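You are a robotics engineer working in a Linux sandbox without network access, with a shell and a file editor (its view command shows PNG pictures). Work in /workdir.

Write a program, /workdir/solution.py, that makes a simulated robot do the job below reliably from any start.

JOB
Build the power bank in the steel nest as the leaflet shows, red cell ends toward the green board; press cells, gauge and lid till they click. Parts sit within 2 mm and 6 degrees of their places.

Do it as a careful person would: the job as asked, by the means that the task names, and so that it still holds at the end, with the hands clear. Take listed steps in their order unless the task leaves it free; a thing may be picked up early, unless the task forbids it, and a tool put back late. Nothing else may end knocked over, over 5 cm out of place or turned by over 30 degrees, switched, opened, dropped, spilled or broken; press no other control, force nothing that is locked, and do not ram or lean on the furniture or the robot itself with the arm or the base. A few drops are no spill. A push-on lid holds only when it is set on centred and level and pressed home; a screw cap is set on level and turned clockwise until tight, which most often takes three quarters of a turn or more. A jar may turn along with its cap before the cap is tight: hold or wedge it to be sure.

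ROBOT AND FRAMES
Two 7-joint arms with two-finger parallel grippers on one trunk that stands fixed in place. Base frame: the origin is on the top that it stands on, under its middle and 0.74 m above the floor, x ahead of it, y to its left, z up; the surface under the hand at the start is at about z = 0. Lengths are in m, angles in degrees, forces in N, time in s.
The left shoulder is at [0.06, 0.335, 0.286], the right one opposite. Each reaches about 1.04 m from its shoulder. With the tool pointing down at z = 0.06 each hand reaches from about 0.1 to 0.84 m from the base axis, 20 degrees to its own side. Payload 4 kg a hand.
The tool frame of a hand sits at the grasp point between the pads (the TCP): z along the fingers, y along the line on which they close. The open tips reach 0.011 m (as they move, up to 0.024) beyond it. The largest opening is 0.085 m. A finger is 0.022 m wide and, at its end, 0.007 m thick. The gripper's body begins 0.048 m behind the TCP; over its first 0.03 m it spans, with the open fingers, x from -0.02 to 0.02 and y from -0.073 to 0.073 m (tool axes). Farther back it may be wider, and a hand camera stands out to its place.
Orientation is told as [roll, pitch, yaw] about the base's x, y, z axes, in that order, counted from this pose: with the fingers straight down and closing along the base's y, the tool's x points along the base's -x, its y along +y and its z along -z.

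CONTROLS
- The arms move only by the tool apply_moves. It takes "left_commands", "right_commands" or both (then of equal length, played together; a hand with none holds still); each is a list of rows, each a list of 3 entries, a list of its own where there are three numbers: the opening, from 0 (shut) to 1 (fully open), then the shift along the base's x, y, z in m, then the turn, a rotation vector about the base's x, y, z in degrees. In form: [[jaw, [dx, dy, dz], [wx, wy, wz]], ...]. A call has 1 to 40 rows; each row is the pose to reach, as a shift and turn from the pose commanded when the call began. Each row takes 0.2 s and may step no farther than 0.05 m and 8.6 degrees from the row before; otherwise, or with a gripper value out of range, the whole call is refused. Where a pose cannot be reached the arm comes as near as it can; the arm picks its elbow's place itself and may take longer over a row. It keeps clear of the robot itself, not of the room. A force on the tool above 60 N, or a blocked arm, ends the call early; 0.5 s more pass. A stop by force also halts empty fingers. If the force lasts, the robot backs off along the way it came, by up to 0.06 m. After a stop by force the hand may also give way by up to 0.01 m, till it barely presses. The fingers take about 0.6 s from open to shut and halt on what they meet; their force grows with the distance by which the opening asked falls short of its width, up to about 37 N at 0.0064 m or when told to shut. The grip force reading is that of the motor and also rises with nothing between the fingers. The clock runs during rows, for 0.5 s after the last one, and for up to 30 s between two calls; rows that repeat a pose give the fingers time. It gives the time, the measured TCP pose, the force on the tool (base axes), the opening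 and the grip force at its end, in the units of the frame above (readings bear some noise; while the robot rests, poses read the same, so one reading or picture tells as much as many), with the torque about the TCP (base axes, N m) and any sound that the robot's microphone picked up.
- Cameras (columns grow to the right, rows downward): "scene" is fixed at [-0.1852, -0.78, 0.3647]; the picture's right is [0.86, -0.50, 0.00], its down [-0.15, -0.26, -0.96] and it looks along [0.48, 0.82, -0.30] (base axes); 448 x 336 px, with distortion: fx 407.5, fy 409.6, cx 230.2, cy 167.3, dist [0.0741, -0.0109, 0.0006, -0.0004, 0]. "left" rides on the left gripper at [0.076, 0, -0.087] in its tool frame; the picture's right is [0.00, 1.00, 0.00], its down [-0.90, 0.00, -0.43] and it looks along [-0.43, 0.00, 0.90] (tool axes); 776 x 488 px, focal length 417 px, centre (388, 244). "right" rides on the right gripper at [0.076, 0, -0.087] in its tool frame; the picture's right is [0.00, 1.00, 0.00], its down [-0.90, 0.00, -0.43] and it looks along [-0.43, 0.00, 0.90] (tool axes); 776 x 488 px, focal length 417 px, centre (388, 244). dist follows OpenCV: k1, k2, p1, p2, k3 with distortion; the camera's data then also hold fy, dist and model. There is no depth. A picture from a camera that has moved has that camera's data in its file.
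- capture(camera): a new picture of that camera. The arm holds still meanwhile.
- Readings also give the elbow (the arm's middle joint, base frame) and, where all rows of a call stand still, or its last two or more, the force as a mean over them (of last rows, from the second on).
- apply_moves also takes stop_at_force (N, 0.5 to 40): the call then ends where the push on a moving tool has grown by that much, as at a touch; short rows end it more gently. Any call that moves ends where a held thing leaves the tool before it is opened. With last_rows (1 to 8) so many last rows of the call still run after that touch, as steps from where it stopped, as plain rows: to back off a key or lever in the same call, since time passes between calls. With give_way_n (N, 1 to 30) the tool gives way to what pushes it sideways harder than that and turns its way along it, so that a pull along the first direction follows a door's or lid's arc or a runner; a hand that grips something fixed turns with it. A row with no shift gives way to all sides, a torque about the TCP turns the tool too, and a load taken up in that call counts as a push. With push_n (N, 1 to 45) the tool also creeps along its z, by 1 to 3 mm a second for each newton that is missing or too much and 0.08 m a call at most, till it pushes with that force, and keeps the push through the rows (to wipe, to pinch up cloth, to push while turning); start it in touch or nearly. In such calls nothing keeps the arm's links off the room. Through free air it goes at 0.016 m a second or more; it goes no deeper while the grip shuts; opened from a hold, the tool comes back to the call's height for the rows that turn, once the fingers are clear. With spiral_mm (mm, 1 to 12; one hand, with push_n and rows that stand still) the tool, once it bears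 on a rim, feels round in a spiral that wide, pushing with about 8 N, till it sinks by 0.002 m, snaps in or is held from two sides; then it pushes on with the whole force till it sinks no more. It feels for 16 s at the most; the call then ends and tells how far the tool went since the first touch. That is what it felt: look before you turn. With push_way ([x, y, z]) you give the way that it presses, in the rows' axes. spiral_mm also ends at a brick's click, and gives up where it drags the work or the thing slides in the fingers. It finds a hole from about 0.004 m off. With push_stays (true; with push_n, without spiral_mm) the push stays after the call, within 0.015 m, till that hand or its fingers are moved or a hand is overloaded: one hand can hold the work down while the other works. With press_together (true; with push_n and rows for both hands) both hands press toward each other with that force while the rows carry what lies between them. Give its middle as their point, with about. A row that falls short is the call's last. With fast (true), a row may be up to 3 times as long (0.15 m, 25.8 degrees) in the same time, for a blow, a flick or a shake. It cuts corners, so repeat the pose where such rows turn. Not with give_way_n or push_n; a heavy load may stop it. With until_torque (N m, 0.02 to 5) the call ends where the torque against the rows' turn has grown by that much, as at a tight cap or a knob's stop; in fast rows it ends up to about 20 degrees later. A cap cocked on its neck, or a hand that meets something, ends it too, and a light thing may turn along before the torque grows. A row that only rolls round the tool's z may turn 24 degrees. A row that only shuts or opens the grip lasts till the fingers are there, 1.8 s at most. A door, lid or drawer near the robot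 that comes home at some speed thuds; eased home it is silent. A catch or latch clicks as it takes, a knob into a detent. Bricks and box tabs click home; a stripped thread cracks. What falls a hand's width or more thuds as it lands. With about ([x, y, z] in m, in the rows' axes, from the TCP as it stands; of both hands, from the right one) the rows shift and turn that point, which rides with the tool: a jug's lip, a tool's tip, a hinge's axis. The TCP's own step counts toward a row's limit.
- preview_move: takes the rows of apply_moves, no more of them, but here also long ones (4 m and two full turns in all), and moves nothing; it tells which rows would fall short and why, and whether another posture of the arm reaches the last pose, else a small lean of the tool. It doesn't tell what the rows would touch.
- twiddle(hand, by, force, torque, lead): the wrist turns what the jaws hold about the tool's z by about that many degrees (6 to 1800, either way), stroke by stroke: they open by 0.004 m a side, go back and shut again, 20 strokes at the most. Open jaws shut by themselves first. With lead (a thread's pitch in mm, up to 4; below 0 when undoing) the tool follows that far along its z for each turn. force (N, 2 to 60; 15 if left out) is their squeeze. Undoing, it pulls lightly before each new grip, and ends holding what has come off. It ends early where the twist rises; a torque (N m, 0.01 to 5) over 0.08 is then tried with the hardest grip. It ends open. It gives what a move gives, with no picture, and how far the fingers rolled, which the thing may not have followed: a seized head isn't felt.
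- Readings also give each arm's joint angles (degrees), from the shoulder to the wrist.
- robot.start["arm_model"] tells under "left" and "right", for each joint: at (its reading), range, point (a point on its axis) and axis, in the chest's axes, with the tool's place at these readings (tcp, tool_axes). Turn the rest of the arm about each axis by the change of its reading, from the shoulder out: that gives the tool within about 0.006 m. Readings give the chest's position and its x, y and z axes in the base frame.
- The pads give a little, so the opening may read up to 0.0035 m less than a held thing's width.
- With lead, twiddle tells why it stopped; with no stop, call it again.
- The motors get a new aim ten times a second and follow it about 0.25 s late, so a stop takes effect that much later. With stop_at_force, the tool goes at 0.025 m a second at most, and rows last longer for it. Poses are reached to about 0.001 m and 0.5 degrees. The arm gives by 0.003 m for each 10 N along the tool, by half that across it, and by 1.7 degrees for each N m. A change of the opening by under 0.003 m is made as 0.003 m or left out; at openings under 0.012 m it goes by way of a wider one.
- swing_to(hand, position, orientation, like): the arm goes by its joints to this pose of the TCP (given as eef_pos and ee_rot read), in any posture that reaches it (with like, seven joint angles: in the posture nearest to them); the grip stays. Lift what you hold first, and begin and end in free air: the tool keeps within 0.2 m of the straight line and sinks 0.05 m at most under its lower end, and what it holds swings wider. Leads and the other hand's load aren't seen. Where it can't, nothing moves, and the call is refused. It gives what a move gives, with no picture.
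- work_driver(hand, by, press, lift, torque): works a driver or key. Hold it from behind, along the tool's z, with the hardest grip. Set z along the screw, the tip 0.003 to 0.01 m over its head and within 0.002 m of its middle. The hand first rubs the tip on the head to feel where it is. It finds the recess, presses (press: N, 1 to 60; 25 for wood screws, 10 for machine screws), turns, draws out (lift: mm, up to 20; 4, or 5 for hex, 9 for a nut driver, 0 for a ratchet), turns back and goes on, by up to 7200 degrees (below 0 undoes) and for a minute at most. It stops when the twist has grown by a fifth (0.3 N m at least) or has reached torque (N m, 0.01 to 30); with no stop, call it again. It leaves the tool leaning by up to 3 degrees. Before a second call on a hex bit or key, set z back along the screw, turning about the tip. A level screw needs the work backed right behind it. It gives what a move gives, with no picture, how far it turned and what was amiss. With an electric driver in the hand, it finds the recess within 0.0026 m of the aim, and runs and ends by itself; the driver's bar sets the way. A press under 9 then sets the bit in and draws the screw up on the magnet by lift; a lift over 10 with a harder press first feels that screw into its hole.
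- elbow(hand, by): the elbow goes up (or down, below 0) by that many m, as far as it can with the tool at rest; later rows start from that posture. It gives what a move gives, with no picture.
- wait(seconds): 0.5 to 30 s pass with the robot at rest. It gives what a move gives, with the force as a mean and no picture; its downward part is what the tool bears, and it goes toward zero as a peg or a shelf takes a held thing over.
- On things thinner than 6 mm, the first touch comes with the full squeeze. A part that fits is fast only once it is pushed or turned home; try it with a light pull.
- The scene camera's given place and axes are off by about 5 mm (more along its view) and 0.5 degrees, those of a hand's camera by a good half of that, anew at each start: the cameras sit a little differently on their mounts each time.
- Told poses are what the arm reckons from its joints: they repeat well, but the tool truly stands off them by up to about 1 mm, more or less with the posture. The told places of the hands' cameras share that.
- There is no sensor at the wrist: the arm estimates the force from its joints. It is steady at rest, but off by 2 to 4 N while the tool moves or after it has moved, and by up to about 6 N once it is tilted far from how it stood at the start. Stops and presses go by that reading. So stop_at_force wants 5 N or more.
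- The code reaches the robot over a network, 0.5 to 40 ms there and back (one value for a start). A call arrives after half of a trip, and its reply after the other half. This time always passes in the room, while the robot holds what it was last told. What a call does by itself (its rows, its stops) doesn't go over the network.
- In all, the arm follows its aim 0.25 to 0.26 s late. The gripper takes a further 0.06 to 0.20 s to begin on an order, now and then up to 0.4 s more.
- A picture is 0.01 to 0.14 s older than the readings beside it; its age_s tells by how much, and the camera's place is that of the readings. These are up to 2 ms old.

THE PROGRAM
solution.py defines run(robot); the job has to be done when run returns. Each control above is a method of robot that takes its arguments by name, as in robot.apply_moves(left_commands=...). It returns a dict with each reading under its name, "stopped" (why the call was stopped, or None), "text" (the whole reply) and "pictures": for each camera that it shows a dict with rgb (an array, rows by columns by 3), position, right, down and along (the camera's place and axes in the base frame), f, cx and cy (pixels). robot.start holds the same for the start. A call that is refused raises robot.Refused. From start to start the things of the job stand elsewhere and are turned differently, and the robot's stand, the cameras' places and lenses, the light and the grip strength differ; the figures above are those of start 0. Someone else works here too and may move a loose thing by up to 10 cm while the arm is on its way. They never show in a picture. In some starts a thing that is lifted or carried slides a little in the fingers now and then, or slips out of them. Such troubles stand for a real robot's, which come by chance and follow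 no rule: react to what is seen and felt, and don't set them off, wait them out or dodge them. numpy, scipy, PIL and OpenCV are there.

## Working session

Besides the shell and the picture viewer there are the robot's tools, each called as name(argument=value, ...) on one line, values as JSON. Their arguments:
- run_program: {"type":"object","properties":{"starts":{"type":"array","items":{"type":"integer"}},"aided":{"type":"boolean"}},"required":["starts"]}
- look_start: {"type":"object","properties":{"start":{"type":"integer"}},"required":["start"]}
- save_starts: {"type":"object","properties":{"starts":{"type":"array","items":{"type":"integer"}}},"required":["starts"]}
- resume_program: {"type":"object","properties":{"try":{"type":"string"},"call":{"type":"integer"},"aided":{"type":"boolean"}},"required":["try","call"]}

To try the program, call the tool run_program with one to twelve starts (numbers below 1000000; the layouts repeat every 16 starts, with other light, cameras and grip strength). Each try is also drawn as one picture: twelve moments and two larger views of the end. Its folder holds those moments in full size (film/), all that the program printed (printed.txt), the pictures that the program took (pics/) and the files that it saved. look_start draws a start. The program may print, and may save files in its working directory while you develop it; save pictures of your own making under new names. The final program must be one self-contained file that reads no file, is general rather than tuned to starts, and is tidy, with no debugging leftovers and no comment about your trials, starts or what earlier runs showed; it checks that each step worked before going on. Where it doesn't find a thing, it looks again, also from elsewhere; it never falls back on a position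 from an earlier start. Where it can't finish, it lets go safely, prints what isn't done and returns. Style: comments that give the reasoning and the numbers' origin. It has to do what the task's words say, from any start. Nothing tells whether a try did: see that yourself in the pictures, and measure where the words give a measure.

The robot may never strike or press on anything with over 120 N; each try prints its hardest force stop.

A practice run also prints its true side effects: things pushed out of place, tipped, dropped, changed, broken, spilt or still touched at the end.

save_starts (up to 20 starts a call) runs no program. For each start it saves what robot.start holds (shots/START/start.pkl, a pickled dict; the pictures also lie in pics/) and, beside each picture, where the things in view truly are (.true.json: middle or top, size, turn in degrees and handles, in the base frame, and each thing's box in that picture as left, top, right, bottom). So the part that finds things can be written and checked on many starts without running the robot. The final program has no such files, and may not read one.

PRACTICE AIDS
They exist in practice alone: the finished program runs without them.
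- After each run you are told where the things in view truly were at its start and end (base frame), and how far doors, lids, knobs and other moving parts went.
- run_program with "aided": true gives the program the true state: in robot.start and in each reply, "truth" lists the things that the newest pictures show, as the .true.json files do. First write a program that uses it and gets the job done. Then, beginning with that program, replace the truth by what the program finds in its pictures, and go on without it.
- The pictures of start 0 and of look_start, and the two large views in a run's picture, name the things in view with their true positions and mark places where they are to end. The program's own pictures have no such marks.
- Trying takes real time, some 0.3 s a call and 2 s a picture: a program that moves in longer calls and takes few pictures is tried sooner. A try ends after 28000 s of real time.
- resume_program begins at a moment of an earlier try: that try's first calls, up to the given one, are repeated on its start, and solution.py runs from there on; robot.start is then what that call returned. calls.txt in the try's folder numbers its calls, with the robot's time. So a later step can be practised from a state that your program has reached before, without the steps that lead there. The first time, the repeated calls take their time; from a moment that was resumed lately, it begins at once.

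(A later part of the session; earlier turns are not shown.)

```bash
cd /workdir; cat src/25_kinds.py src/30_fit.py
```

```text
# --------------------------------------------------------------------- parts

class Grip:
    """A hold on a part: the tool's pose in the part's frame and the width between the pads."""

    def __init__(self, tips, yaw, width, tilt=0.0, penalty=0.0):
        """tips is the point midway between the fingertips; at yaw 0 they close along the part's y."""
        self.tool = pose(tips) @ turn(Z * yaw) @ turn(Y * tilt) @ pose(Z * tip_reach(width), FINGERS_DOWN)
        self.width, self.penalty = width, penalty


def grips(yaw, width, heights, offsets=(0,), tilts=(0,)):
    """Holds from above with the camera on either side. Later heights, offsets and tilts are second choices."""
    along = apply(turn(Z * yaw), X)
    return [Grip(along * offset + Z * height, yaw + side, width, tilt, 2 * i + 2 * (j > 0) + 4 * (k > 0))
            for i, height in enumerate(heights) for j, offset in enumerate(offsets)
            for k, tilt in enumerate(tilts) for side in (0, 180)]


class Kind:
    """A sort of thing: its shape, how it shows and lies, and how it is handled.

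    colour: that of the patch by which it is found.
    rests: the turns in which it can lie; the first is the right way up.
    twins, axis: the turns that leave it the same; any turn about the axis does.
    holds: the grips with which it is fitted; pinches: (yaw, width) of those that can turn it over.
    drop: how far above its seat it may be let go and still be led there by slot, pins or rim.
    top: the point on it that is pressed; clicks: whether it has a catch.
    """

    def __init__(self, name, solids, step=1.0, colour=None, rests=((0, 0, 0),), twins=(), axis=None,
                 holds=(), pinches=(), drop=1.0, top=None, clicks=False):
        self.name, self.model, self.colour = name, Model(solids, step), colour
        self.patch = np.vstack([s[0] for s in solids if s[1] == colour] or [self.model.corners])
        self.patch = self.patch[ConvexHull(self.patch).vertices]
        self.rests, self.twins = [turn(r) for r in rests], [np.eye(4)] + [turn(t) for t in twins]
        self.axis, self.holds, self.pinches = axis, holds, pinches
        self.drop, self.top, self.clicks = drop, top, clicks

    def alike(self, T):
        """The poses that put the part in the same place as T."""
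        if self.axis is None:
            return [T @ twin for twin in self.twins]
        up = T[2, :3]
        if abs(up @ self.axis) > 0.8:
            return [T @ turn(self.axis * a) for a in range(0, 360, 15)]
        side = X if self.axis is Z else Z
        return [T @ turn(self.axis * np.degrees(np.arctan2(np.cross(side, up) @ self.axis, side @ up)))]

    def difference(self, A, B):
        """The distance and the least angle between two poses of the part."""
        if self.axis is None:
            angle = min(norm(turn_of(inv(A) @ B @ twin)) for twin in self.twins)
        else:
            angle = angle_between(A[:3, :3] @ self.axis, B[:3, :3] @ self.axis)
        return norm(A[:3, 3] - B[:3, 3]), angle


# Tip heights: the pads ride up off a part unless they cover about 4 mm of it, and they have to
# stay above the rim, the ribs and the parts that are already in. The shell and the lid are taken
# low down, a cell 2 mm under its axis, the charger board by its edges, which stand out over its
# pedestal. The gauge's pads go between the USB sockets and the red plate, so 1.35 mm off its middle.
SHELL = Kind("shell", shell_solids(), 2, "white", holds=grips(0, 50, (2.5, 5), (0, -20, 20), (0, -8, 8)))
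LID = Kind("lid", lid_solids(), 2, "white", holds=grips(0, 50, (2.5, 4, 5.5), (0, -20, 20)),
           drop=3.0, top=(0, 0, 11.9), clicks=True)
PLATES = {colour: Kind(colour + " plate", plate_solids(colour), 1, colour,
                       rests=[Y * a for a in (0, 90, 62)] + [X * 90], twins=[X * 180, Y * 180, Z * 180],
                       holds=grips(90, 3, (2.5, 3.8), (0, -4, 4, -12, 12)), pinches=[(0, 44.7)],
                       drop=3.5, top=(0, 0, PLATE_HALF_HEIGHT)) for colour in SLOTS}
CELL = Kind("cell", cell_solids(), 1.5, "blue", rests=[Y * a for a in (0, 90, -90)], axis=X,
            holds=grips(0, 2 * CELL_RADIUS, (-2.2,), (0, -10, 10), (0, -10, 10)), pinches=[(0, 2 * CELL_RADIUS)],
            drop=13.0, top=(0, 0, CELL_RADIUS), clicks=True)
CHARGER = Kind("charger board", charger_solids(), 1, "green", rests=[Y * a for a in (0, 90, 180)],
               holds=grips(0, 41.9, (-2.4, -1.4, 0.3), (0, 3)), pinches=[(0, 41.9)], drop=3.2, top=(6, 0, 7.85))
GAUGE = Kind("gauge", gauge_solids(), 0.8, "black", rests=[Y * a for a in (0, 90, 180)] + [X * 90], twins=[Z * 180],
             holds=grips(0, 20, (3.2,), (-1.35,)), pinches=[(0, 20), (90, 12)], drop=2.2, top=(0, 0, 8), clicks=True)
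BUTTON = Kind("button", button_solids(), 0.8, "orange", rests=[Y * a for a in (0, 90, 180)], axis=Z,
              holds=grips(90, 10.1, (0.8,), (2.5,)), pinches=[(0, 10.1)], drop=1.6)
LOOSE = [SHELL, LID, CELL, CHARGER, PLATES["red"], PLATES["yellow"], BUTTON, PLATES["black"], GAUGE]

NEST = Kind("nest", nest_solids(), 2, twins=[Z * 180])
BOARD = Kind("job board", board_solids(), 3)
# In the board's frame: the table, and the leaflet, which leans back behind the board, with room for
# its standing up to 30 mm to either side.
TABLE = Kind("table", [(box((-900, 900), (-600, 420), (-30, 0)), "ground")], 500)
LEAFLET = Kind("leaflet", [(np.vstack([box((-242, 242), (162, 400), (0, 6)), box((-242, 242), (318, 400), (270,))]),
                            "hand")], 8)
# In the base frame: the arms' feet and the post between them with its bracket.
STAND = Kind("stand", [(prism(circle(52, (60, y), 12), 0, 340), "hand") for y in (-335, 335)]
             + [(box((-60, 90), (-55, 55), (0, 115)), "hand"), (box((-40, 40), (-40, 40), (0, 700)), "hand")], 8)


class Thing:
    def __init__(self, kind, T):
        self.kind, self.T = kind, T
        self.base = None  # what it has been fitted to

    @property
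    def body(self):
        return self.kind.model, self.T

    @property
    def corners(self):
        return apply(self.T, self.kind.model.corners)


# ------------------------------------------------------- fitting a model to pictures

def project(view, points):
    """Pixels of points given in the camera's frame."""
    return view.centre + view.focal * points[..., :2] / np.maximum(points[..., 2:], 1.0)


def look_along(view, scene, pixels):
    """What the models of a scene, as (model, pose in the camera's frame), show at these pixels."""
    rays = np.c_[(pixels - view.centre) / view.focal, np.ones(len(pixels))]
    depth = np.full(len(rays), np.inf)
    colour = np.tile(np.array(COLOURS["ground"], float), (len(rays), 1))
    normal = np.zeros((len(rays), 3))
    for model, T in scene:
        d, face = model.cast(inv(T)[:3, 3], rays @ T[:3, :3])
        nearer = d < depth
        depth[nearer] = d[nearer]
        colour[nearer] = model.colours[model.owner[face[nearer]]]
        normal[nearer] = model.planes[face[nearer], :3] @ T[:3, :3].T
    return depth, colour, normal


class Edges:
    """The edges that a model should show in one picture, and the steps of colour found across them."""

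    GRAIN = 0.5  # px between readings across an edge

    def __init__(self, view, model, T, others, reach):
        """T and the poses of the others, which may hide it, are in the camera's frame; reach is in px."""
        self.view, self.reach = view, reach
        points = apply(T, model.points)
        facing = np.einsum("nkj,nj->nk", model.faces @ T[:3, :3].T, points) < 0
        sharp = np.einsum("nj,nj->n", model.faces[:, 0], model.faces[:, 1]) < 0.85
        pixels = project(view, points)
        along = project(view, points + 0.1 * model.tangents @ T[:3, :3].T) - pixels
        length = norm(along) * 10 * model.spans
        across = unit(along[:, ::-1] * [1, -1])
        within = ((pixels > 3) & (pixels < np.array(view.rgb.shape[1::-1]) - 4)).all(1) & (points[:, 2] > 20)
        index = np.flatnonzero(within & (length > 0.3) & np.where(sharp, facing.any(1), facing.sum(1) == 1))

        # Rays just beside an edge tell whether it shows and which colours meet there; rays farther
        # out tell whether those colours are wide enough to be seen.
        probes = pixels[index] + np.array([-0.05, 0.05, -1.4, 1.4])[:, None, None] * across[index]
        depth, colour, normal = [a.reshape(4, len(index), *a.shape[1:]) for a in
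                                 look_along(view, [(model, T)] + others, probes.reshape(-1, 2))]
        shows = np.abs(depth[:2].min(0) - points[index, 2]) < np.where(sharp[index], 0.5, 3.0)
        shows &= (colour[:2] == colour[2:]).all((0, 2)) & (colour[:2].min((0, 2)) > 0)
        expected = np.log(np.maximum(colour[1], 1) / np.maximum(colour[0], 1))
        hue = expected - expected.mean(1, keepdims=True)
        by_hue = norm(hue) > 0.3
        by_light = ~by_hue & (np.abs(expected.mean(1)) > 0.4)
        crease = ~by_hue & ~by_light & (np.einsum("nj,nj->n", normal[0], normal[1]) < 0.8)
        crease &= (np.einsum("knj,knj->kn", normal[:2], normal[2:]) > 0.9 * norm(normal[:2])).all(0)
        keep = shows & (by_hue | by_light | crease)
        index, hue, by_hue, crease, expected = index[keep], hue[keep], by_hue[keep], crease[keep], expected[keep]
        self.index, self.points, self.pixels, self.across = index, model.points[index], pixels[index], across[index]
        self.crease = crease
        # Between two faces of one colour the light decides whether there is a step at all.
        self.weight = np.minimum(length[index], 6) * np.where(crease, 0.25, 1.0)
        self.offsets = np.arange(-reach - 2, reach + 2.01, self.GRAIN)
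        self.quality = self.place = np.zeros((len(index), len(self.offsets)))
        if len(index):
            self._find_steps(np.where(by_hue[:, None], hue, expected.mean(1, keepdims=True)), by_hue)

    def _find_steps(self, expected, by_hue):
        """Rates each step along the normals. Shading leaves hue alone, so hue is preferred to brightness."""
        line = self.pixels[:, None] + self.offsets[:, None] * self.across[:, None]
        along = self.across[:, None, ::-1] * [1, -1]
        profile = sum(cv2.remap(self.view.rgb, (line + s * along).astype(np.float32), None, cv2.INTER_LINEAR,
                                borderMode=cv2.BORDER_REPLICATE) for s in (-1, 0, 1)) / 3
        expected = np.where(self.crease[:, None], 0.25, expected)
        way = unit(expected)[:, None]
        slope = (gaussian_filter1d(profile, 1.4, axis=1, order=1, mode="nearest") * way).sum(2)
        logs = np.log(gaussian_filter1d(profile, 1.0, axis=1, mode="nearest") + 6)
        step = np.zeros_like(logs)
        step[:, 3:-3] = logs[:, 6:] - logs[:, :-6]
        size = (step * way).sum(2)
        slope[self.crease], size[self.crease] = np.abs(slope[self.crease]), np.abs(size[self.crease])
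        stray = norm(step - step.mean(2, keepdims=True)) * ~by_hue[:, None]
        quality = np.clip((size - stray - 0.06) / (0.35 * norm(expected))[:, None], 0, 1)
        before, after = np.roll(slope, 1, 1), np.roll(slope, -1, 1)
        peak = (slope > before) & (slope >= after) & (slope > 0.45 * maximum_filter1d(slope, 9, axis=1))
        self.quality = quality * peak
        bend = np.minimum(before - 2 * slope + after, -1e-6)
        self.place = self.offsets + self.GRAIN * np.clip(0.5 * (before - after) / bend, -0.5, 0.5)

    def moved(self, T):
        """How far each edge point goes along its normal when the model takes the pose T."""
        return ((project(self.view, apply(T, self.points)) - self.pixels) * self.across).sum(1)

    def match(self, moved, width):
        """The best step for each point: the distance to it and how well it fits."""
        gap = self.place - moved[:, None]
        fit = self.quality * np.exp(-0.5 * (gap / width) ** 2)
        best = (np.arange(len(fit)), fit.argmax(1))
        return gap[best], fit[best]

    def scores(self, moved, width):
        """The summed fit for many trial poses at once; moved has a row for each."""
        spread = np.exp(-0.5 * ((self.offsets[:, None] - self.offsets) / width) ** 2)
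        table = np.pad(np.minimum(self.quality @ spread, 1) * self.weight[:, None], ((0, 0), (1, 1)))
        column = np.clip(np.rint((moved - self.offsets[0]) / self.GRAIN).astype(int) + 1, 0, table.shape[1] - 1)
        return table[np.arange(len(table)), column].sum(1)


class Fit:
    """Fits the unknowns x so that models' edges fall on the steps in pictures.

    layout(x) lists (view, model, pose in the camera's frame, others there that may hide it).
    spread is each unknown's standard deviation round 0. The result holds x, its uncertainty,
    the share of the expected edges that were found and their length in px.
    """

    EDGE_NOISE = 1.6  # px; that large because the errors of neighbouring edge points go together

    def __init__(self, layout, spread, reaches=(10, 4, 3), search=0):
        self.layout, self.spread = layout, np.asarray(spread, float)
        self.x = np.zeros(len(spread))
        for number, reach in enumerate(reaches):
            self.edges = [Edges(*entry, reach) for entry in layout(self.x)]
            if search and number == 0:
                self._search(search, max(1.0, reach / 8))
            start = max(1.5, reach / 6) if search and number == 0 else reach / 2
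            for width in np.geomspace(start, 0.8, 4):
                self._step(width)
        fits = [e.match(m, 0.8)[1] for e, m in zip(self.edges, self._moved(self.x))]
        self.found = np.array([f @ e.weight for f, e in zip(fits, self.edges)])
        self.wanted = np.array([e.weight.sum() for e in self.edges])
        self.length = self.found.sum()
        self.share = self.length / (self.wanted.sum() + 10)

    def _moved(self, x):
        return [e.moved(entry[2]) for e, entry in zip(self.edges, self.layout(x))]

    def _slopes(self):
        here = self._moved(self.x)
        there = [self._moved(self.x + 0.01 * d) for d in np.eye(len(self.x))]
        return here, [np.stack([(t[k] - h) / 0.01 for t in there], 1) for k, h in enumerate(here)]

    def _search(self, trials, width):
        """Tries poses all over the spread, since descent alone ends at the nearest step of any kind."""
        here, slopes = self._slopes()
        chance = np.random.default_rng(0)
        best = np.zeros((1, len(self.x)))
        for scale in (1.0, 0.4, 0.15):
            tried = np.vstack([best, best[chance.integers(len(best), size=trials)]
                               + chance.normal(size=(trials, len(self.x))) * self.spread * scale])
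            score = sum(e.scores(h + tried @ s.T, width) for e, h, s in zip(self.edges, here, slopes))
            score = score * np.exp(-0.01 * ((tried / self.spread) ** 2).sum(1))
            best = tried[np.argsort(-score)[:8]]
        self.x = self.x + best[0]

    def _step(self, width):
        here, slopes = self._slopes()
        change = np.zeros(len(self.x))
        for _ in range(2):
            matrix, pull = np.diag(self.spread ** -2), -(self.x + change) / self.spread ** 2
            for edges, h, slope in zip(self.edges, here, slopes):
                gap, fit = edges.match(h + slope @ change, width)
                weighted = slope.T * (fit * edges.weight / self.EDGE_NOISE ** 2)
                matrix, pull = matrix + weighted @ slope, pull + weighted @ gap
            change += np.linalg.solve(matrix, pull)
        self.x = self.x + change
        self.doubt = np.sqrt(np.diag(np.linalg.inv(matrix)))
```

```bash
cd /workdir; cat src/40_arm.py src/50_find.py
```

```text
# ---------------------------------------------------------------------- arms

STIFFNESS = 2.2  # N for each mm that the tool is held back from its aim, as read while pressing


class Trouble(Exception):
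    """A step didn't go as planned; it may be tried again."""


class View:
    """A picture with the pose of its camera and of the fingers that hide part of it."""

    def __init__(self, picture, arm):
        self.rgb = picture["rgb"].astype(np.float32)
        self.centre = np.array([picture["cx"], picture["cy"]]) - 0.5  # to pixel indices
        self.focal = picture["f"]
        self.arm, self.tool, self.opening = arm, arm.tool, arm.opening

    @property
    def camera(self):
        return self.tool @ self.arm.mount

    def fingers(self, mount=None):
        return [(FINGER, inv(self.arm.mount if mount is None else mount) @ T) for T in finger_poses(self.opening)]


class Arm:
    """One arm: its readings, its kinematics and the calls that move it."""

    def __init__(self, robot, side):
        self.robot, self.side = robot, side
        model = robot.start["arm_model"][side]
        chest = pose(1000 * np.array(robot.start["chest position"]), np.array(robot.start["chest axes"]).T)
        self.pivots = apply(chest, 1000 * np.array(model["point"]))
        self.axes = unit(np.array(model["axis"]) @ chest[:3, :3].T)
        self.first_joints, self.limits = np.array(model["at"]), np.array(model["range"])
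        self.first_tool = chest @ pose(1000 * np.array(model["tcp"]), np.array(model["tool_axes"]).T)
        self.shoulder = self.pivots[1]
        self.heard = ""
        self.read(robot.start)
        self.aim, self.jaw = self.tool, FULLY_OPEN  # what has been commanded
        self.load = None
        self.mount, self.open_views = CAMERA_MOUNT, []
        self.calibrate(View(robot.start["pictures"][side], self))

    def read(self, reply):
        def reading(name):
            return np.array(reply[f"{self.side}_{name}"], float)

        self.tool = pose(1000 * reading("eef_pos"),
                         Rotation.from_euler("xyz", reading("ee_rot"), degrees=True).as_matrix() @ FINGERS_DOWN)
        self.opening = min(1000 * float(reading("opening")), FULLY_OPEN)
        self.force, self.joints = reading("contact_force"), reading("joint angles")
        self.heard += str(reply.get("heard") or "")

    def look(self):
        view = View(self.robot.capture(camera=self.side)["pictures"][self.side], self)
        self.calibrate(view)
        return view

    def calibrate(self, view):
        """Finds how the camera really sits (2 to 3 mm and 0.2 degrees off) from the open fingers.

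        The first five pictures are used together, as each shows the fingers against another ground.
        """
        if view.opening > FULLY_OPEN - 0.5 and len(self.open_views) < 5:
            self.open_views.append(view)
            fit = Fit(lambda x: [(v, *finger, []) for v in self.open_views
                                 for finger in v.fingers(nudged(CAMERA_MOUNT, x))],
                      [2.5] * 3 + [0.18] * 3, reaches=(24, 5, 3), search=900)
            self.mount = nudged(CAMERA_MOUNT, fit.x)

    def forward(self, joints):
        """The tool's pose, and a point on each joint's axis with its direction."""
        T, pivots, axes = np.eye(4), [], []
        for pivot, axis, angle in zip(self.pivots, self.axes, joints - self.first_joints):
            pivots.append(T[:3, :3] @ pivot + T[:3, 3])
            axes.append(T[:3, :3] @ axis)
            step = turn(axis * angle)
            step[:3, 3] = pivot - step[:3, :3] @ pivot
            T = T @ step
        return T @ self.first_tool, np.array(pivots), np.array(axes)

    def solve(self, goal, joints):
        """The joint angles near these for a pose with the elbow straight up (third joint at 0), or None."""
        free = np.array([1, 1, 0, 1, 1, 1, 1])
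        joints = joints * free
        for _ in range(25):
            T, pivots, axes = self.forward(joints)
            error = change_between(T, goal)
            if np.abs(error).max() < 0.3:
                # The elbow mustn't be stretched or folded right up, nor the wrist straight.
                return joints if 15 < joints[3] < self.limits[3, 1] - 2 and 10 < joints[5] < self.limits[5, 1] - 4 else None
            slopes = np.vstack([np.radians(np.cross(axes, T[:3, 3] - pivots)).T, axes.T]) * free
            step = slopes.T @ np.linalg.solve(slopes @ slopes.T + 1e-3 * np.eye(6), error)
            joints = joints + step / max(1, np.abs(step[:6]).max() / 25)
        return None

    def posture(self, goal):
        """Joint angles for a pose that leave the rolling joints 15 degrees to spare, or None."""
        joints = self.solve(goal, np.array([heading(goal[:3, 3] - self.shoulder) * self.axes[0, 2], 25, 0, 95, 0, 60, 0]))
        if joints is not None:
            joints = (joints + 180) % 360 - 180
            if (np.abs(joints[::2]) < self.limits[::2, 1] - 15).all():
                return joints
        return None

    def balls(self, joints):
        """The middles of balls of 55 mm radius that cover the arm, the hand and its camera."""
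        tool, pivots, _ = self.forward(joints)
        chain = [pivots[1], pivots[3], pivots[5], tool[:3, 3]]
        return np.vstack([np.linspace(a, b, 7)[1:] for a, b in zip(chain, chain[1:])]
                         + [apply(tool, [(60, 0, -105), (0, 35, -50), (0, -35, -50)])])

    def follow(self, poses, touching=False):
        """Runs through the poses, one a row.

        The rows count from the commanded pose, which isn't told. In free air the arm lands within
        about 0.3 mm of it, so a part of each miss corrects the reckoning, and all of a large one.
        """
        changes = [change_between(self.aim, T) for T in poses]
        rows = [[float(np.clip(self.jaw / FULLY_OPEN, 0, 1)), (c[:3] / 1000).tolist(), c[3:].tolist()] for c in changes]
        reply = self.robot.apply_moves(**{self.side + "_commands": rows})
        self.read(reply)
        self.aim = poses[-1]
        miss = change_between(self.aim, self.tool)
        if reply["stopped"] or (not touching and np.abs(miss).max() > 5):
            self.aim = self.tool
            raise Trouble(reply["stopped"] or f"the {self.side} arm fell short of its aim")
        if not touching and len(poses) > 2 and poses[-1] is poses[-2]:
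            self.aim = nudged(self.aim, 0.3 * miss)

    def move(self, goal, step=12.0, touching=False):
        """A short straight move. Two rows at rest let the arm, which lags, come to a stand."""
        change = change_between(self.aim, goal)
        count = int(max(norm(change[:3]) / step, norm(change[3:]) / 5)) + 1
        self.follow([nudged(self.aim, change * k / count) for k in range(1, count)] + [goal] * 3, touching)

    def set_jaw(self, opening):
        """The fingers take 0.6 s and may start 0.6 s late, so they get six rows."""
        self.jaw = min(opening, FULLY_OPEN)
        self.follow([self.aim] * 6, touching=True)

    def lower(self, goal, force=3.5, step=2.5, until=""):
        """Goes to a pose in short steps till it is held back with about that force (N) or that sound is heard.

        How far the tool lags behind its aim tells a touch more finely than the force reading, which is
        off by some N. Afterwards the push is taken off. Returns how far from the goal the tool stopped.
        """
        start, change = self.aim, change_between(self.aim, goal)
        way, count = unit(change[:3]), int(norm(change[:3]) / step) + 1
        for k in range(1, count + 1):
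            self.move(nudged(start, change * k / count), step=1.3, touching=True)
            lag = (self.aim - self.tool)[:3, 3] @ way
            if max(STIFFNESS * lag, -self.force @ way - 5) > force or (until and until in self.heard):
                break
        short = (goal - self.tool)[:3, 3] @ way
        if lag > 0.8:
            self.move(shifted(self.aim, -way * (lag - 0.4)), step=4, touching=True)
        return short

    def raise_elbow(self):
        """The elbow drifts sideways as the hand turns, where it could meet a wall or the other arm."""
        if abs(self.joints[2]) > 15:
            try:
                self.read(self.robot.elbow(hand=self.side, by=0.25))
            except self.robot.Refused:
                pass

    def holds(self):
        """Empty fingers reach the opening that was asked, which is 3 mm or more under a part's width."""
        return self.load is not None and self.jaw + 1.3 < self.opening < self.load.width + 3


# ------------------------------------------------------------ finding things

# Hue (degrees) and the least saturation of the painted parts, after white balance.
HUES = dict(red=(-18, 13, 0.5), orange=(13, 35, 0.45), yellow=(35, 65, 0.42), green=(80, 175, 0.25),
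            blue=(195, 240, 0.42), pink=(-35, 14, 0.17))
WAYS = circle(1)
SPINS = np.array([turn(Z * a)[:3, :3] for a in range(0, 360, 5)])
# A part that is there shows 0.45 to 0.9 of its edges, one that isn't under 0.3.
SEEN = 0.36


def patches(view, colour):
    """The convex outlines of a picture's patches of one colour. Black and white are cut at several levels."""
    rgb = cv2.GaussianBlur(view.rgb, (0, 0), 0.7) + 2
    grey = rgb.mean(2)
    if colour == "white":
        masks = [grey > level for level in np.geomspace(np.percentile(grey, 35), np.percentile(grey, 99), 12)]
    elif colour == "black":
        size = int(32 * view.focal / view.camera[2, 3]) | 1  # wider than any black part
        around = cv2.morphologyEx(cv2.medianBlur(grey, 5), cv2.MORPH_CLOSE, np.ones((size, size)))
        masks = [grey < ratio * around for ratio in (0.76, 0.66, 0.56, 0.45)]
    else:
        cast = np.median((rgb / grey[..., None])[::8, ::8], axis=(0, 1))  # most of any picture is grey
        hue, saturation, _ = cv2.split(cv2.cvtColor((rgb / cast).astype(np.float32), cv2.COLOR_RGB2HSV))
        low, high, least = HUES[colour]
        tinted = ((hue - low) % 360 < high - low) & (grey > 14)
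        masks = [tinted & (saturation > least * factor) for factor in ((1,) if colour == "pink" else (1, 1.3))]
    outlines = []
    for mask in masks:
        mask = cv2.morphologyEx(mask.astype(np.uint8), cv2.MORPH_OPEN if colour == "white" else cv2.MORPH_CLOSE,
                                np.ones((3, 3)))
        contours = cv2.findContours(mask, cv2.RETR_LIST, cv2.CHAIN_APPROX_SIMPLE)[0]
        outlines += [cv2.convexHull(c)[:, 0].astype(float) for c in contours if cv2.contourArea(c, True) < -6]
    return outlines


def on_level(view, pixels, z):
    """Where the rays through these pixels meet a level; rays near the horizon end 1 m away."""
    pixels = np.asarray(pixels, float)
    rays = np.append((pixels - view.centre) / view.focal, np.ones_like(pixels[..., :1]), -1) @ view.camera[:3, :3].T
    return view.camera[:3, 3] + rays * np.minimum((view.camera[2, 3] - z) / np.maximum(-rays[..., 2:], 0.01), 1000)


def guesses(view, kind, outline, floor):
    """The (misfit, pose) at which a part that rests on the floor would have this outline.

    Outlines are compared by how far they reach in 24 directions, which also tells the shift between them.
    """
    reach = (outline @ WAYS.T).max(0) + 0.5
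    middle = 2 * reach @ WAYS / len(WAYS)
    size = np.ptp(kind.patch, axis=0).max()
    found = []
    for rest in kind.rests:
        corners = apply(rest, kind.patch)
        centre = (corners.min(0) + corners.max(0)) / 2
        level = floor - apply(rest, kind.model.corners)[:, 2].min() + centre[2]
        spot = on_level(view, middle, level)
        seen = apply(inv(view.camera), spot + (corners - centre) @ SPINS.transpose(0, 2, 1))
        excess = reach - (project(view, seen) @ WAYS.T).max(1)
        shift = 2 * excess @ WAYS / len(WAYS)
        misfit = np.sqrt(((excess - shift @ WAYS.T) ** 2).mean(1)) * seen[..., 2].mean() / view.focal
        misfit /= 1.2 + 0.035 * size  # what blur, a lean and a wrong floor can add
        for k in np.flatnonzero((misfit < 1) & (misfit <= np.roll(misfit, 1)) & (misfit <= np.roll(misfit, -1))):
            at = on_level(view, middle + shift[k], level) - SPINS[k] @ centre
            found.append((misfit[k], pose(at, SPINS[k]) @ rest))
    return found


def constellation(marks, spots, slack):
    """The level pose that puts the most of a thing's marks on the spots, or None; both are (x, y) lists."""
    marks, spots = [np.reshape(p, (-1, 2)) @ [1, 1j] for p in (marks, spots)]
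    best, most = None, 2.0
    for a, b in itertools.combinations(marks, 2):
        if abs(a - b) > 40:
            for i, j in np.argwhere(np.abs(np.abs(spots[:, None] - spots) - abs(a - b)) < slack):
                spin = np.exp(1j * np.angle((spots[j] - spots[i]) / (b - a)))
                origin = (spots[i] + spots[j] - spin * (a + b)) / 2
                gaps = np.abs((origin + spin * marks)[:, None] - spots).min(1)
                score = np.exp(-0.5 * (gaps / slack) ** 2).sum()
                if score > most:
                    best, most = pose((origin.real, origin.imag, 0)) @ turn(Z * np.angle(spin, deg=True)), score
    return best


class World:
    """What is known of the things on the table."""

    def __init__(self):
        self.things = [Thing(STAND, np.eye(4))]
        self.board = self.nest = None

    def add(self, kind, T):
        self.things.append(Thing(kind, T))
        return self.things[-1]

    def loose(self, kind):
        return [t for t in self.things if t.kind is kind and t.base is None]

    def carry_along(self, thing, T):
        """Gives a thing a new pose, and with it all that has been fitted to it."""
        for other in self.things:
            if other.base is thing:
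                self.carry_along(other, T @ inv(thing.T) @ other.T)
        thing.T = T

    def floor(self, point):
        """The height of the table, the board or the assembly under a point."""
        drops = [t.kind.model.cast(apply(inv(t.T), (*point[:2], 100)), -t.T[2:3, :3])[0][0]
                 for t in self.things if t.kind in (TABLE, BOARD, NEST) or t.base is not None]
        return 100 - min(drops + [102])

    def clearance(self, bodies, but=(), only=None):
        """The least gap between some bodies and the things, up to 12 mm; below 0 where they overlap."""
        gap = 12.0
        for thing in self.things:
            if thing in but or (only is not None and thing.kind not in only):
                continue
            shape = thing.kind.model
            for model, T in bodies:
                there = inv(thing.T) @ T
                corners = apply(there, model.corners)
                if np.maximum(shape.low - corners.max(0), corners.min(0) - shape.high).max() < gap:
                    gap = min(gap, -shape.depth_inside(apply(there, model.points)).max(),
                              -model.depth_inside(apply(inv(there), shape.points)).max())
        return gap

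    def hiding(self, T, but):
        """The things round a place that may hide part of what lies there."""
        return [t.body for t in self.things if t not in but and (t.kind in LOOSE or t.kind is NEST)
                and (norm(t.T[:3, 3] - T[:3, 3]) < 60 + t.kind.model.high.max() or t.base is not None)]

    def measure(self, views, kind, T, spread, but=(), reach=16):
        """Fits a thing near the pose T to pictures; spread is in mm and degrees about the base's axes."""
        others = self.hiding(T, but) if kind is not BOARD else [t.body for t in self.things if t.kind in LOOSE]
        scenes = [(v, inv(v.camera), v.fingers() + [(m, inv(v.camera) @ P) for m, P in others]) for v in views]
        fit = Fit(lambda x: [(v, kind.model, seen @ nudged(T, x), scene) for v, seen, scene in scenes],
                  spread, (reach, 5, 3), search=400)
        fit.T = nudged(T, fit.x)
        return fit

    def spots(self, views, colour, z, sizes):
        """The middles of the patches of one colour and of about these sizes, as if they lay at that height."""
        found = []
        for view in views:
            for outline in patches(view, colour):
                (x, y), radius = cv2.minEnclosingCircle(on_level(view, outline, z)[:, :2].astype(np.float32))
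                if sizes[0] < 2 * radius < sizes[1] and all(norm(np.subtract(p, (x, y))) > 5 for p in found):
                    found.append((x, y))
        return found

    def find_board(self, views):
        """The pattern of the pink holders tells where the board is and which way it faces."""
        marks = [s[:, :2].mean(0) for s in BOARD.model.solids[1:]]
        T = constellation(marks, self.spots(views, "pink", BOARD_TOP + 6, (5, 34)), 3.5)
        if T is not None:
            fit = self.measure(views, BOARD, T, (2, 2, 1.5, 0.1, 0.1, 0.7), reach=10)
            if fit.share > SEEN and fit.length > 500:
                self.board = self.add(BOARD, fit.T)
                self.add(TABLE, fit.T)
                self.add(LEAFLET, fit.T)

    def find_nest(self, views):
        """The nest belongs near the board's middle; elsewhere its four black corners give it away."""
        home = self.board.T @ pose((0, -8, BOARD_TOP))
        corners = constellation(np.multiply(SIGNS, (92.4, 18.4)),
                                self.spots(views, "black", home[2, 3] + 11, (28, 48)), 4.0)
        tried = [home] + ([] if corners is None else [shifted(corners, Z * home[2, 3])])
        fit = max((self.measure(views, NEST, T, (3, 3, 1, 0.2, 0.2, 1.5), [self.nest]) for T in tried),
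                  key=lambda f: f.share)
        if fit.share > 0.45 and fit.length > 300:
            T = max(NEST.alike(fit.T), key=lambda T: T[:3, 0] @ (self.nest or self.board).T[:3, 0])
            self.nest = self.nest or self.add(NEST, T)
            self.carry_along(self.nest, T)
            return True
        return False

    def explained(self, view, outline, colour, but, thorough):
        """Whether a patch belongs to something known. A thorough search also looks on top of known things."""
        pixels = outline.mean(0) + np.multiply.outer((0.3, 0.7), outline - outline.mean(0)).reshape(-1, 2)
        scene = view.fingers() + [(t.kind.model, inv(view.camera) @ t.T) for t in self.things
                                  if t not in but and t.kind not in (TABLE, BOARD)]
        depth, shown, _ = look_along(view, scene, pixels)
        known = np.isfinite(depth)
        if thorough:
            known &= (shown == COLOURS[colour]).all(1) | (shown == COLOURS["hand"]).all(1)
        return known.mean() > 0.55

    def candidates(self, view, kind, but=(), thorough=False):
        """The likeliest poses of parts of one kind that a picture shows, apart from the known ones."""
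        size = np.ptp(kind.patch, axis=0).max()
        found = []
        for outline in patches(view, kind.colour):
            flat = on_level(view, outline, 15)
            if 0.3 * size < norm(np.ptp(flat, axis=0)) < 2 * size + 15:
                tried = guesses(view, kind, outline, self.floor(flat.mean(0)))
                if tried and not self.explained(view, outline, kind.colour, but, thorough):
                    found += tried
        poses = []
        for _, T in sorted(found, key=lambda guess: guess[0]):
            gaps = [kind.difference(T, P) for P in poses]
            if not any(d < 6 and a < 20 for d, a in gaps) and sum(d < 0.4 * size + 6 for d, _ in gaps) < 6:
                poses.append(T)
        return poses

    def best_fits(self, views, kind, poses, but=()):
        """Fits each pose and keeps the best of those that are well seen and rest on something, for each place."""
        tilt = 3 if kind is SHELL else 6
        fits = [self.measure(views, kind, T, (2, 2, 2.5, tilt, tilt, 3), but) for T in poses]
        kept = []
        for fit in sorted(fits, key=lambda f: -f.share):
            corners = apply(fit.T, kind.model.corners)
            lowest = corners[corners[:, 2].argmin()]
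            if (fit.share > SEEN and fit.length > 25 and -5 < lowest[2] - self.board.T[2, 3] < 45
                    and all(norm(fit.T[:3, 3] - k.T[:3, 3]) > 16 for k in kept)):
                kept.append(fit)
        return kept

    def notice(self, view, kinds=LOOSE, thorough=False):
        """Enters the loose parts that a picture shows at new places."""
        for kind in kinds:
            if kind is CELL or not any(t.kind is kind and t.base is not None for t in self.things):
                fits = self.best_fits([view], kind, self.candidates(view, kind, thorough=thorough))
                for fit in fits:
                    self.add(kind, fit.T).fit = fit
```

```bash
cd /workdir; cat src/60_moves.py dev/hooks.py dev/surv.py dev/lib.py dev/show.py dev/mk.sh; ls runs; ls shots | tr '\n' ' '
```

```text
# ------------------------------------------------------------- getting about

TRAVEL_HEIGHT = 50.0  # for the lowest point of hand and load; the finished power bank stands 42 mm high
LOOK_SLANT = 17.0  # from the vertical: the middle of what an upright hand's camera sees beside the fingers
ROOM = (660.0, 420.0)  # the walls stand about this far to the side of the board's middle and behind it


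def upright(at, yaw):
    return pose(at) @ turn(Z * yaw) @ pose(axes=FINGERS_DOWN)


def yaw_of(tool):
    return heading(tool[:3, 1]) - 90


def wrapped(angle):
    return (angle + 180) % 360 - 180


def sweep(start, goal, spin, step):
    """Rows of at most step mm and step / 5 degrees from one pose to another that turn by spin about the vertical."""
    rest = change_between(start, nudged(goal, np.r_[0, 0, 0, -spin * Z]))
    count = int(max(norm(rest[:3]), 5 * (abs(spin) + norm(rest[3:]))) / step) + 1
    return [nudged(nudged(start, rest * s), np.r_[0, 0, 0, s * spin * Z]) for s in np.arange(1, count + 1) / count]


class Mover:
    """Takes the hands about without meeting the things, the walls or each other, and has them look round."""

    def __init__(self, robot):
        self.arms = [Arm(robot, side) for side in ("left", "right")]
        self.active = self.arms[0]
        self.world = World()

    def bulk(self, arm, tool):
        load = [] if arm.load is None else [(arm.load.part.kind.model, tool @ arm.load.T)]
        return hand_bulk(tool, max(arm.jaw, arm.opening)) + load

    def in_room(self, balls):
        if self.world.board is None:
            return True
        local = apply(inv(self.world.board.T), balls)
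        return np.abs(local[:, 0]).max() < ROOM[0] - 55 and local[:, 1].max() < ROOM[1] - 55

    def reaches(self, arm, tool):
        """Whether the arm can take that pose, with room for the open hand beside the leaflet and the stand."""
        joints = arm.posture(tool)
        return (joints is not None and self.in_room(arm.balls(joints))
                and self.world.clearance(hand_bulk(tool, FULLY_OPEN), only=(LEAFLET, STAND)) > 8)

    def route(self, arm, goal, avoid=None):
        """The legs (up, across, down) of the lowest clear way to a pose and the balls that the arm sweeps, or None."""
        ending = arm.posture(goal)
        if ending is None:
            return None
        step = 40 if arm.load is None else 25
        spin = wrapped(yaw_of(goal) - yaw_of(arm.aim))
        carried = [] if arm.load is None else [arm.load.part]
        for extra, spin in itertools.product((0, 50, 120, 220), (spin, spin - 360 * np.sign(spin))):
            ends = []
            for T in (arm.aim, goal):
                lowest = min(apply(P, model.corners)[:, 2].min() for model, P in self.bulk(arm, T))
                ends.append(shifted(T, Z * max(0, TRAVEL_HEIGHT + extra - lowest)))
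            legs = [sweep(arm.aim, ends[0], 0, 15), sweep(*ends, spin, step), sweep(ends[1], goal, 0, 15)]
            postures = [arm.joints]
            for T in sum(legs, []):
                if postures[-1] is not None:
                    postures.append(arm.solve(T, postures[-1]))
            # A way that ends with a joint a whole turn further on goes round the wrong side.
            if postures[-1] is None or np.abs(postures[-1] - ending).max() > 20:
                continue
            balls = np.vstack([arm.balls(joints) for joints in postures[1:]])
            if (self.in_room(balls) and (avoid is None or cdist(balls, avoid).min() > 115)
                    and all(self.world.clearance(self.bulk(arm, T), carried) > 5 for T in legs[1])):
                return legs, balls
        return None

    def go_along(self, arm, legs):
        for leg in legs:
            if len(leg) > 1 or np.abs(change_between(arm.aim, leg[0])).max() > 3:
                for k in range(0, len(leg), 18):  # 18 rows turn by less than half a turn
                    arm.follow(leg[k:k + 18] + [leg[k:k + 18][-1]])
                    arm.raise_elbow()
        arm.move(legs[-1][-1])

    def make_way(self, idle, swept, busy):
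        """Parks the idle arm high up, close to its shoulder and as far as can be from where the other will go."""
        if cdist(idle.balls(idle.joints), swept).min() > 150:
            return
        options = []
        for bearing, twist in itertools.product(range(-75, 90, 15), (0, 90, 180, 270)):
            goal = upright((*apply(pose(idle.shoulder) @ turn(Z * bearing), 270 * X)[:2], 470), bearing + twist)
            if self.reaches(idle, goal):
                gap = cdist(idle.balls(idle.posture(goal)), swept).min()
                options.append((min(gap, 230) - 0.1 * abs(wrapped(yaw_of(goal) - yaw_of(idle.aim))), gap, goal))
        for _, gap, goal in sorted(options, key=lambda option: -option[0])[:8]:
            found = gap > 120 and self.route(idle, goal, busy.balls(busy.joints))
            if found:
                return self.go_along(idle, found[0])
        raise Trouble(f"the {idle.side} arm can't get out of the way")

    def travel(self, arm, goal):
        found = self.route(arm, goal)
        if found is None:
            raise Trouble(f"the {arm.side} arm has no clear way")
        self.make_way(self.arms[arm is self.arms[0]], found[1], arm)
        self.active = arm
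        self.go_along(arm, found[0])

    def effort(self, arm, tool):
        """A rough price of getting to a pose: the turn of the hand, and a change of arms."""
        return 0.012 * abs(wrapped(yaw_of(tool) - yaw_of(arm.aim))) + 2 * (arm is not self.active)

    def look_at(self, point, height, across):
        """A picture of a point from that high, as wide as can be along the heading across; None if it can't be had."""
        options = []
        for arm, twist in itertools.product(self.arms, range(0, 360, 30)):
            back = np.tan(np.radians(LOOK_SLANT)) * height
            tool = upright((*point[:2], height), across + 90 + twist) @ pose(back * X - CAMERA_MOUNT[:3, 3])
            options.append((self.effort(arm, tool) + 6 * abs(np.sin(np.radians(twist))), arm, tool))
        for _, arm, tool in sorted(options, key=lambda option: option[0]):
            if self.reaches(arm, tool) and self.route(arm, tool):
                arm.jaw = FULLY_OPEN
                self.travel(arm, tool)
                return arm.look()
        return None

    def find_workplace(self):
        """Looks between the robot and where its hands wait, from above the leaflet's top (265 mm)."""
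        views = [arm.open_views[0] for arm in self.arms]
        ahead = turn(Z * heading(sum(arm.tool[:3, 3] for arm in self.arms)))
        for arm in self.arms:
            arm.move(shifted(arm.aim, Z * max(0, 310 - arm.aim[2, 3])), step=30)
        for spot in ((310, 0), (310, 170), (310, -170), (420, 0), (220, 0), (400, 280), (400, -280)):
            views += filter(None, [self.look_at(apply(ahead, (*spot, 0)), 400, heading(ahead[:3, 1]))])
            if self.world.board is None:
                self.world.find_board(views)
            if self.world.board is not None and self.world.find_nest(views):
                return views
        raise Trouble("the nest wasn't found")

    def survey(self, near=None):
        """Yields pictures all over the board and the table round it, again and again from other sides."""
        board = self.world.board.T
        if near is not None:
            for twist in (0, 90):
                yield from filter(None, [self.look_at(near, 260, yaw_of(self.active.aim) + 90 + twist)])
        rounds = [(0, [(x, y) for x, ys in ((-230, (70, -110)), (0, (-110, 70)), (230, (70, -110))) for y in ys]),
                  (90, [(x, y) for y, way in ((20, 1), (-190, -1)) for x in (-390, -130, 130, 390)[::way]]),
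                  (45, [(x, y) for x in (-420, -210, 0, 210, 420) for y in (110, -60, -230)])]
        for twist, spots in rounds:
            spots = [apply(board, (*spot, 0)) for spot in spots]
            for spot in spots if near is None else sorted(spots, key=lambda s: norm(s - near)):
                yield from filter(None, [self.look_at(spot, 290, heading(board[:3, 0]) + twist)])
import time
np.set_printoptions(precision=2,suppress=True,linewidth=170)
_look=Arm.look; _N=[0]; TRUTH={}
def _save(v):
    d={k:x for k,x in v.__dict__.items() if k!='arm'}; d.update(rgb=v.rgb.astype(np.uint8),mount=v.arm.mount,side=v.arm.side)
    v.n=_N[0]; pickle.dump(d,open(f'v{_N[0]:03d}.pkl','wb')); _N[0]+=1
def look(self):
    v=_look(self); _save(v); return v
Arm.look=look
def run(robot):
    t=time.process_time(); m=Mover(robot)
    for a in m.arms: _save(a.open_views[0])
    views=m.find_workplace(); w=m.world
    print('board',w.board.T[:3,3],turn_of(w.board.T),'nest',w.nest.T[:3,3],turn_of(w.nest.T),len(views),time.process_time()-t)
    for k,v in zip(range(6),m.survey()): print(v.arm.side,v.tool[:3,3],round(yaw_of(v.tool)),v.arm.joints[2])
    print([(change_between(CAMERA_MOUNT,a.mount),len(a.open_views)) for a in m.arms],time.process_time()-t)
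import glob,pickle,sys,json,os
def source(upto=99): return ''.join(open(f).read() for f in sorted(glob.glob('/workdir/src/*.py')) if int(os.path.basename(f)[:2])<=upto)
def draw(view,things,scale=None,pad=14,gain=1.3,size=500,others=()):
    """things: (model, pose in camera frame)"""
    E=[Edges(view,m,T,[o for o in things if o[1] is not T]+list(others),3) for m,T in things]
    px=np.vstack([e.pixels for e in E])
    if not len(px): return None
    lo=np.maximum(px.min(0)-pad,0).astype(int); hi=(px.max(0)+pad).astype(int)
    scale=min(7,size/(hi-lo).max())
    im=cv2.resize(np.clip(view.rgb[lo[1]:hi[1],lo[0]:hi[0]]*gain,0,255).astype(np.uint8),None,fx=scale,fy=scale,interpolation=cv2.INTER_CUBIC)
    for e,(m,T) in zip(E,things):
        g,f=e.match(e.moved(T),0.8)
        for q,ff in zip((e.pixels-lo+.5)*scale-.5,f): cv2.circle(im,tuple(np.rint(q).astype(int)),1,(0,255,0) if ff>.4 else (255,0,255),-1)
    return im
def tile(ims,w,h,c,name='m'):
    out=[]
    for i in ims:
        if i is None: continue
        s=min(w/i.shape[1],h/i.shape[0],1.5); i=cv2.resize(i,None,fx=s,fy=s,interpolation=cv2.INTER_AREA)[:h,:w]
        o=np.zeros((h,w,3),np.uint8); o[:i.shape[0],:i.shape[1]]=i; out.append(o)
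    while len(out)%c: out.append(out[0]*0)
    cv2.imwrite(f'/workdir/pics/{name}.png',np.vstack([np.hstack(out[i:i+c]) for i in range(0,len(out),c)])[...,::-1])
exec(open('/workdir/dev/lib.py').read()); exec(source(40))
def loadv(f):
    v=View.__new__(View); v.__dict__.update(pickle.load(open(f,'rb'))); v.rgb=v.rgb.astype(np.float32); return v
def cropv(v,P,half,out=400,gain=1.3):
    q=apply(inv(v.camera),P); u=project(v,q); r=half*v.focal/q[2]; s=out/(2*r)
    return np.clip(cv2.warpAffine(v.rgb,np.array([[-s,0,out/2+s*u[0]],[0,-s,out/2+s*u[1]]]),(out,out),flags=cv2.INTER_CUBIC)*gain,0,255).astype(np.uint8)
cd /workdir; n=$1; shift
(for f in src/*.py; do b=$(basename $f); [ ${b:0:2} -le $n ] && cat $f; done; [ $# -gt 0 ] && echo 'import pickle' && cat "$@") > solution.py; python3 -m py_compile solution.py && wc -l solution.py
002_start1
003_start2
004_start2
005_start2
006_start2
007_start2
008_start2
009_start2
010_start2
011_start22
0 1 10 11 12 13 14 15 2 3 4 5 6 7 8 9 
```

```bash
cd /workdir; cat runs/011_start22/calls.txt | cut -c1-260; ls runs/011_start22 runs/011_start22/film; cat dev/physlib.py | head -70
```

```text
1 1.7 s apply_moves
2 2.8 s apply_moves
3 7.2 s apply_moves
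4 8.0 s elbow
5 12.3 s apply_moves
6 14.4 s apply_moves
7 15.5 s apply_moves
8 15.6 s capture
9 17.9 s apply_moves
10 19.0 s apply_moves
11 19.0 s capture
12 24.2 s apply_moves
13 26.6 s apply_moves
runs/011_start22:
calls.txt
film
film.png
pics
printed.txt
solution.py
v000.pkl
v001.pkl
v002.pkl
v003.pkl

runs/011_start22/film:
00_0s.png
01_0s.png
02_7s.png
03_7s.png
04_12s.png
05_12s.png
06_18s.png
07_18s.png
08_24s.png
09_24s.png
10_27s.png
11_27s.png
np.set_printoptions(precision=2,suppress=True,linewidth=170)
M=dict(shell=Model(shell_solids(),2),nest=Model(nest_solids(),2),lid=Model(lid_solids(),2),pcb=Model(charger_solids()),gauge=Model(gauge_solids()),button=Model(button_solids()),cell=Model(cell_solids()),**{c:Model(plate_solids(c)) for c in SLOTS})
def down(yaw,p): return pose(p,turn(Z*yaw)[:3,:3]@FINGERS_DOWN)
def travel(a,G,z=90):
    def seg(G):
        q=a.posture(G); c=change_between(a.aim,G)
        A=a.aim; dy=c[5]
        if q is not None:
            want=(q[6]-a.joints[6])*-1*(1 if a.side=='left' else -1)
            dy+=360*round((want-dy)/360)
        rest=change_between(pose(A[:3,3],turn(Z*dy)[:3,:3]@A[:3,:3]),G)
        n=int(max(norm(c[:3])/30,abs(dy)/7))+1
        P=[nudged(pose(A[:3,3],turn(Z*dy*s)[:3,:3]@A[:3,:3]),rest*s) for s in np.arange(1,n+1)/n]
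        for k in range(0,n,20):
            if a.follow(P[k:k+20]): print('STOP',a.reply['stopped'])
    up=lambda T: pose([*T[:2,3],max(z,T[2,3])],T[:3,:3])
    seg(up(a.aim)); seg(up(G)); seg(G); a.move(G)
N=[0]
def look(a,name):
    v=a.look(); N[0]+=1; pickle.dump({**v.__dict__,'rgb':v.rgb.astype(np.uint8)},open(f'{name}.pkl','wb')); return v
def fit(views,m,T,spread,others=(),search=300,reaches=(14,5,3)):
    f=Fit(lambda x:[(v,m,inv(v.camera)@nudged(T,x),v.fingers()+[(o,inv(v.camera)@P) for o,P in others]) for v in views],spread,reaches,search)
    return nudged(T,f.x),f
def st(a,ref=None):
    r=a.reply; s=f"z{a.tool[2,3]-(ref or 0):.2f} dz{a.tool[2,3]-a.aim[2,3]:.2f} dxy{a.tool[:2,3]-a.aim[:2,3]} F{a.force}"
    extra={k:v for k,v in r.items() if not k.startswith(('left','right','chest')) and k not in('text','time','truth','pictures') and v}
    return s+(' '+str(extra) if extra else '')
def pick(a,name,m,T,yaw,tipz,width,open_,dx=0):
    def grasp(T):
        y=heading(T[:3,0])+yaw; G=down(y,T[:3,3]+Z*(tipz+tip_reach(width))); return G@pose((dx,0,0))
    G=grasp(T)
    if a.posture(G) is None or abs(a.posture(G)[6])>120: yaw+=180; G=grasp(T)
    a.jaw=FULLY_OPEN
    travel(a,shifted(G,Z*55)@pose((-60,0,0))); v1=look(a,name+'A'); a.move(shifted(G,Z*35),step=20); v2=look(a,name+'B')
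    T,f=fit([v1,v2],m,T,[2,2,2,2,2,2]); print(name,'found',T[:3,3],turn_of(T),round(f.share,2),f.doubt)
    G=grasp(T); a.jaw=open_; a.move(shifted(G,Z*15),rest=4); a.move(G,step=3); print(' down',st(a))
    a.set_jaw(max(0,width-3)); print(' grip',a.opening,a.reply[a.side+'_grasp_force'],st(a))
    H=inv(a.tool)@T; a.move(shifted(a.aim,Z*40)); v=look(a,name+'H')
    T2,f=fit([v],m,a.tool@H,[1,1,1,2,2,2]); H2=inv(a.tool)@T2; print(' inhand',change_between(H,H2),round(f.share,2),f.doubt,a.opening)
    return H2
def place(a,name,m,H,base,B,seat,hover,zs):
    G=B@seat@inv(H); travel(a,shifted(G,Z*hover)); v=look(a,name+'P')
    T2,f=fit([v],m,a.tool@H,[.4,.4,.4,1,1,1],[(base,B)]); H2=inv(a.tool)@T2
    B2,g=fit([v],base,B,[1,1,1,.5,.5,.5],[(m,T2)]); print(' hover',change_between(H,H2),round(f.share,2),change_between(B,B2),round(g.share,2),g.doubt)
    G=B2@seat@inv(H2); a.move(shifted(G,Z*(hover-2))); 
    for z in zs:
        a.move(shifted(G,Z*z),step=1.5); print('  at',z,st(a,G[2,3]))
        if a.force[2]>14: break
    return B2
def press(a,name,P,yaw,zs,stop=42):
    G=down(yaw,P+Z*tip_reach(0)); a.move(shifted(a.aim,Z*20)); a.set_jaw(0); a.move(shifted(G,Z*14))
    for z in zs:
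        a.move(shifted(G,Z*z),step=1.5); print('  press',z,st(a,G[2,3]))
        if a.force[2]>stop or 'click' in a.reply['text']: print('   ',[l for l in a.reply['text'].split('\n') if 'click' in l]); break
    a.move(shifted(G,Z*35)); a.set_jaw(FULLY_OPEN)
def check(a,name,m,base,B,seat):
    v1=look(a,name+'V'); a.move(a.aim@pose((-50,0,0))); v2=look(a,name+'W')
    B2,g=fit([v1,v2],base,B,[1,1,1,.5,.5,.5],[(m,B@seat)]); T,f=fit([v1,v2],m,B2@seat,[1,1,1.5,2,2,2],[(base,B2)])
    print(' CHECK',name,change_between(seat,inv(B2)@T),round(f.share,2),round(g.share,2)); return B2,T
```

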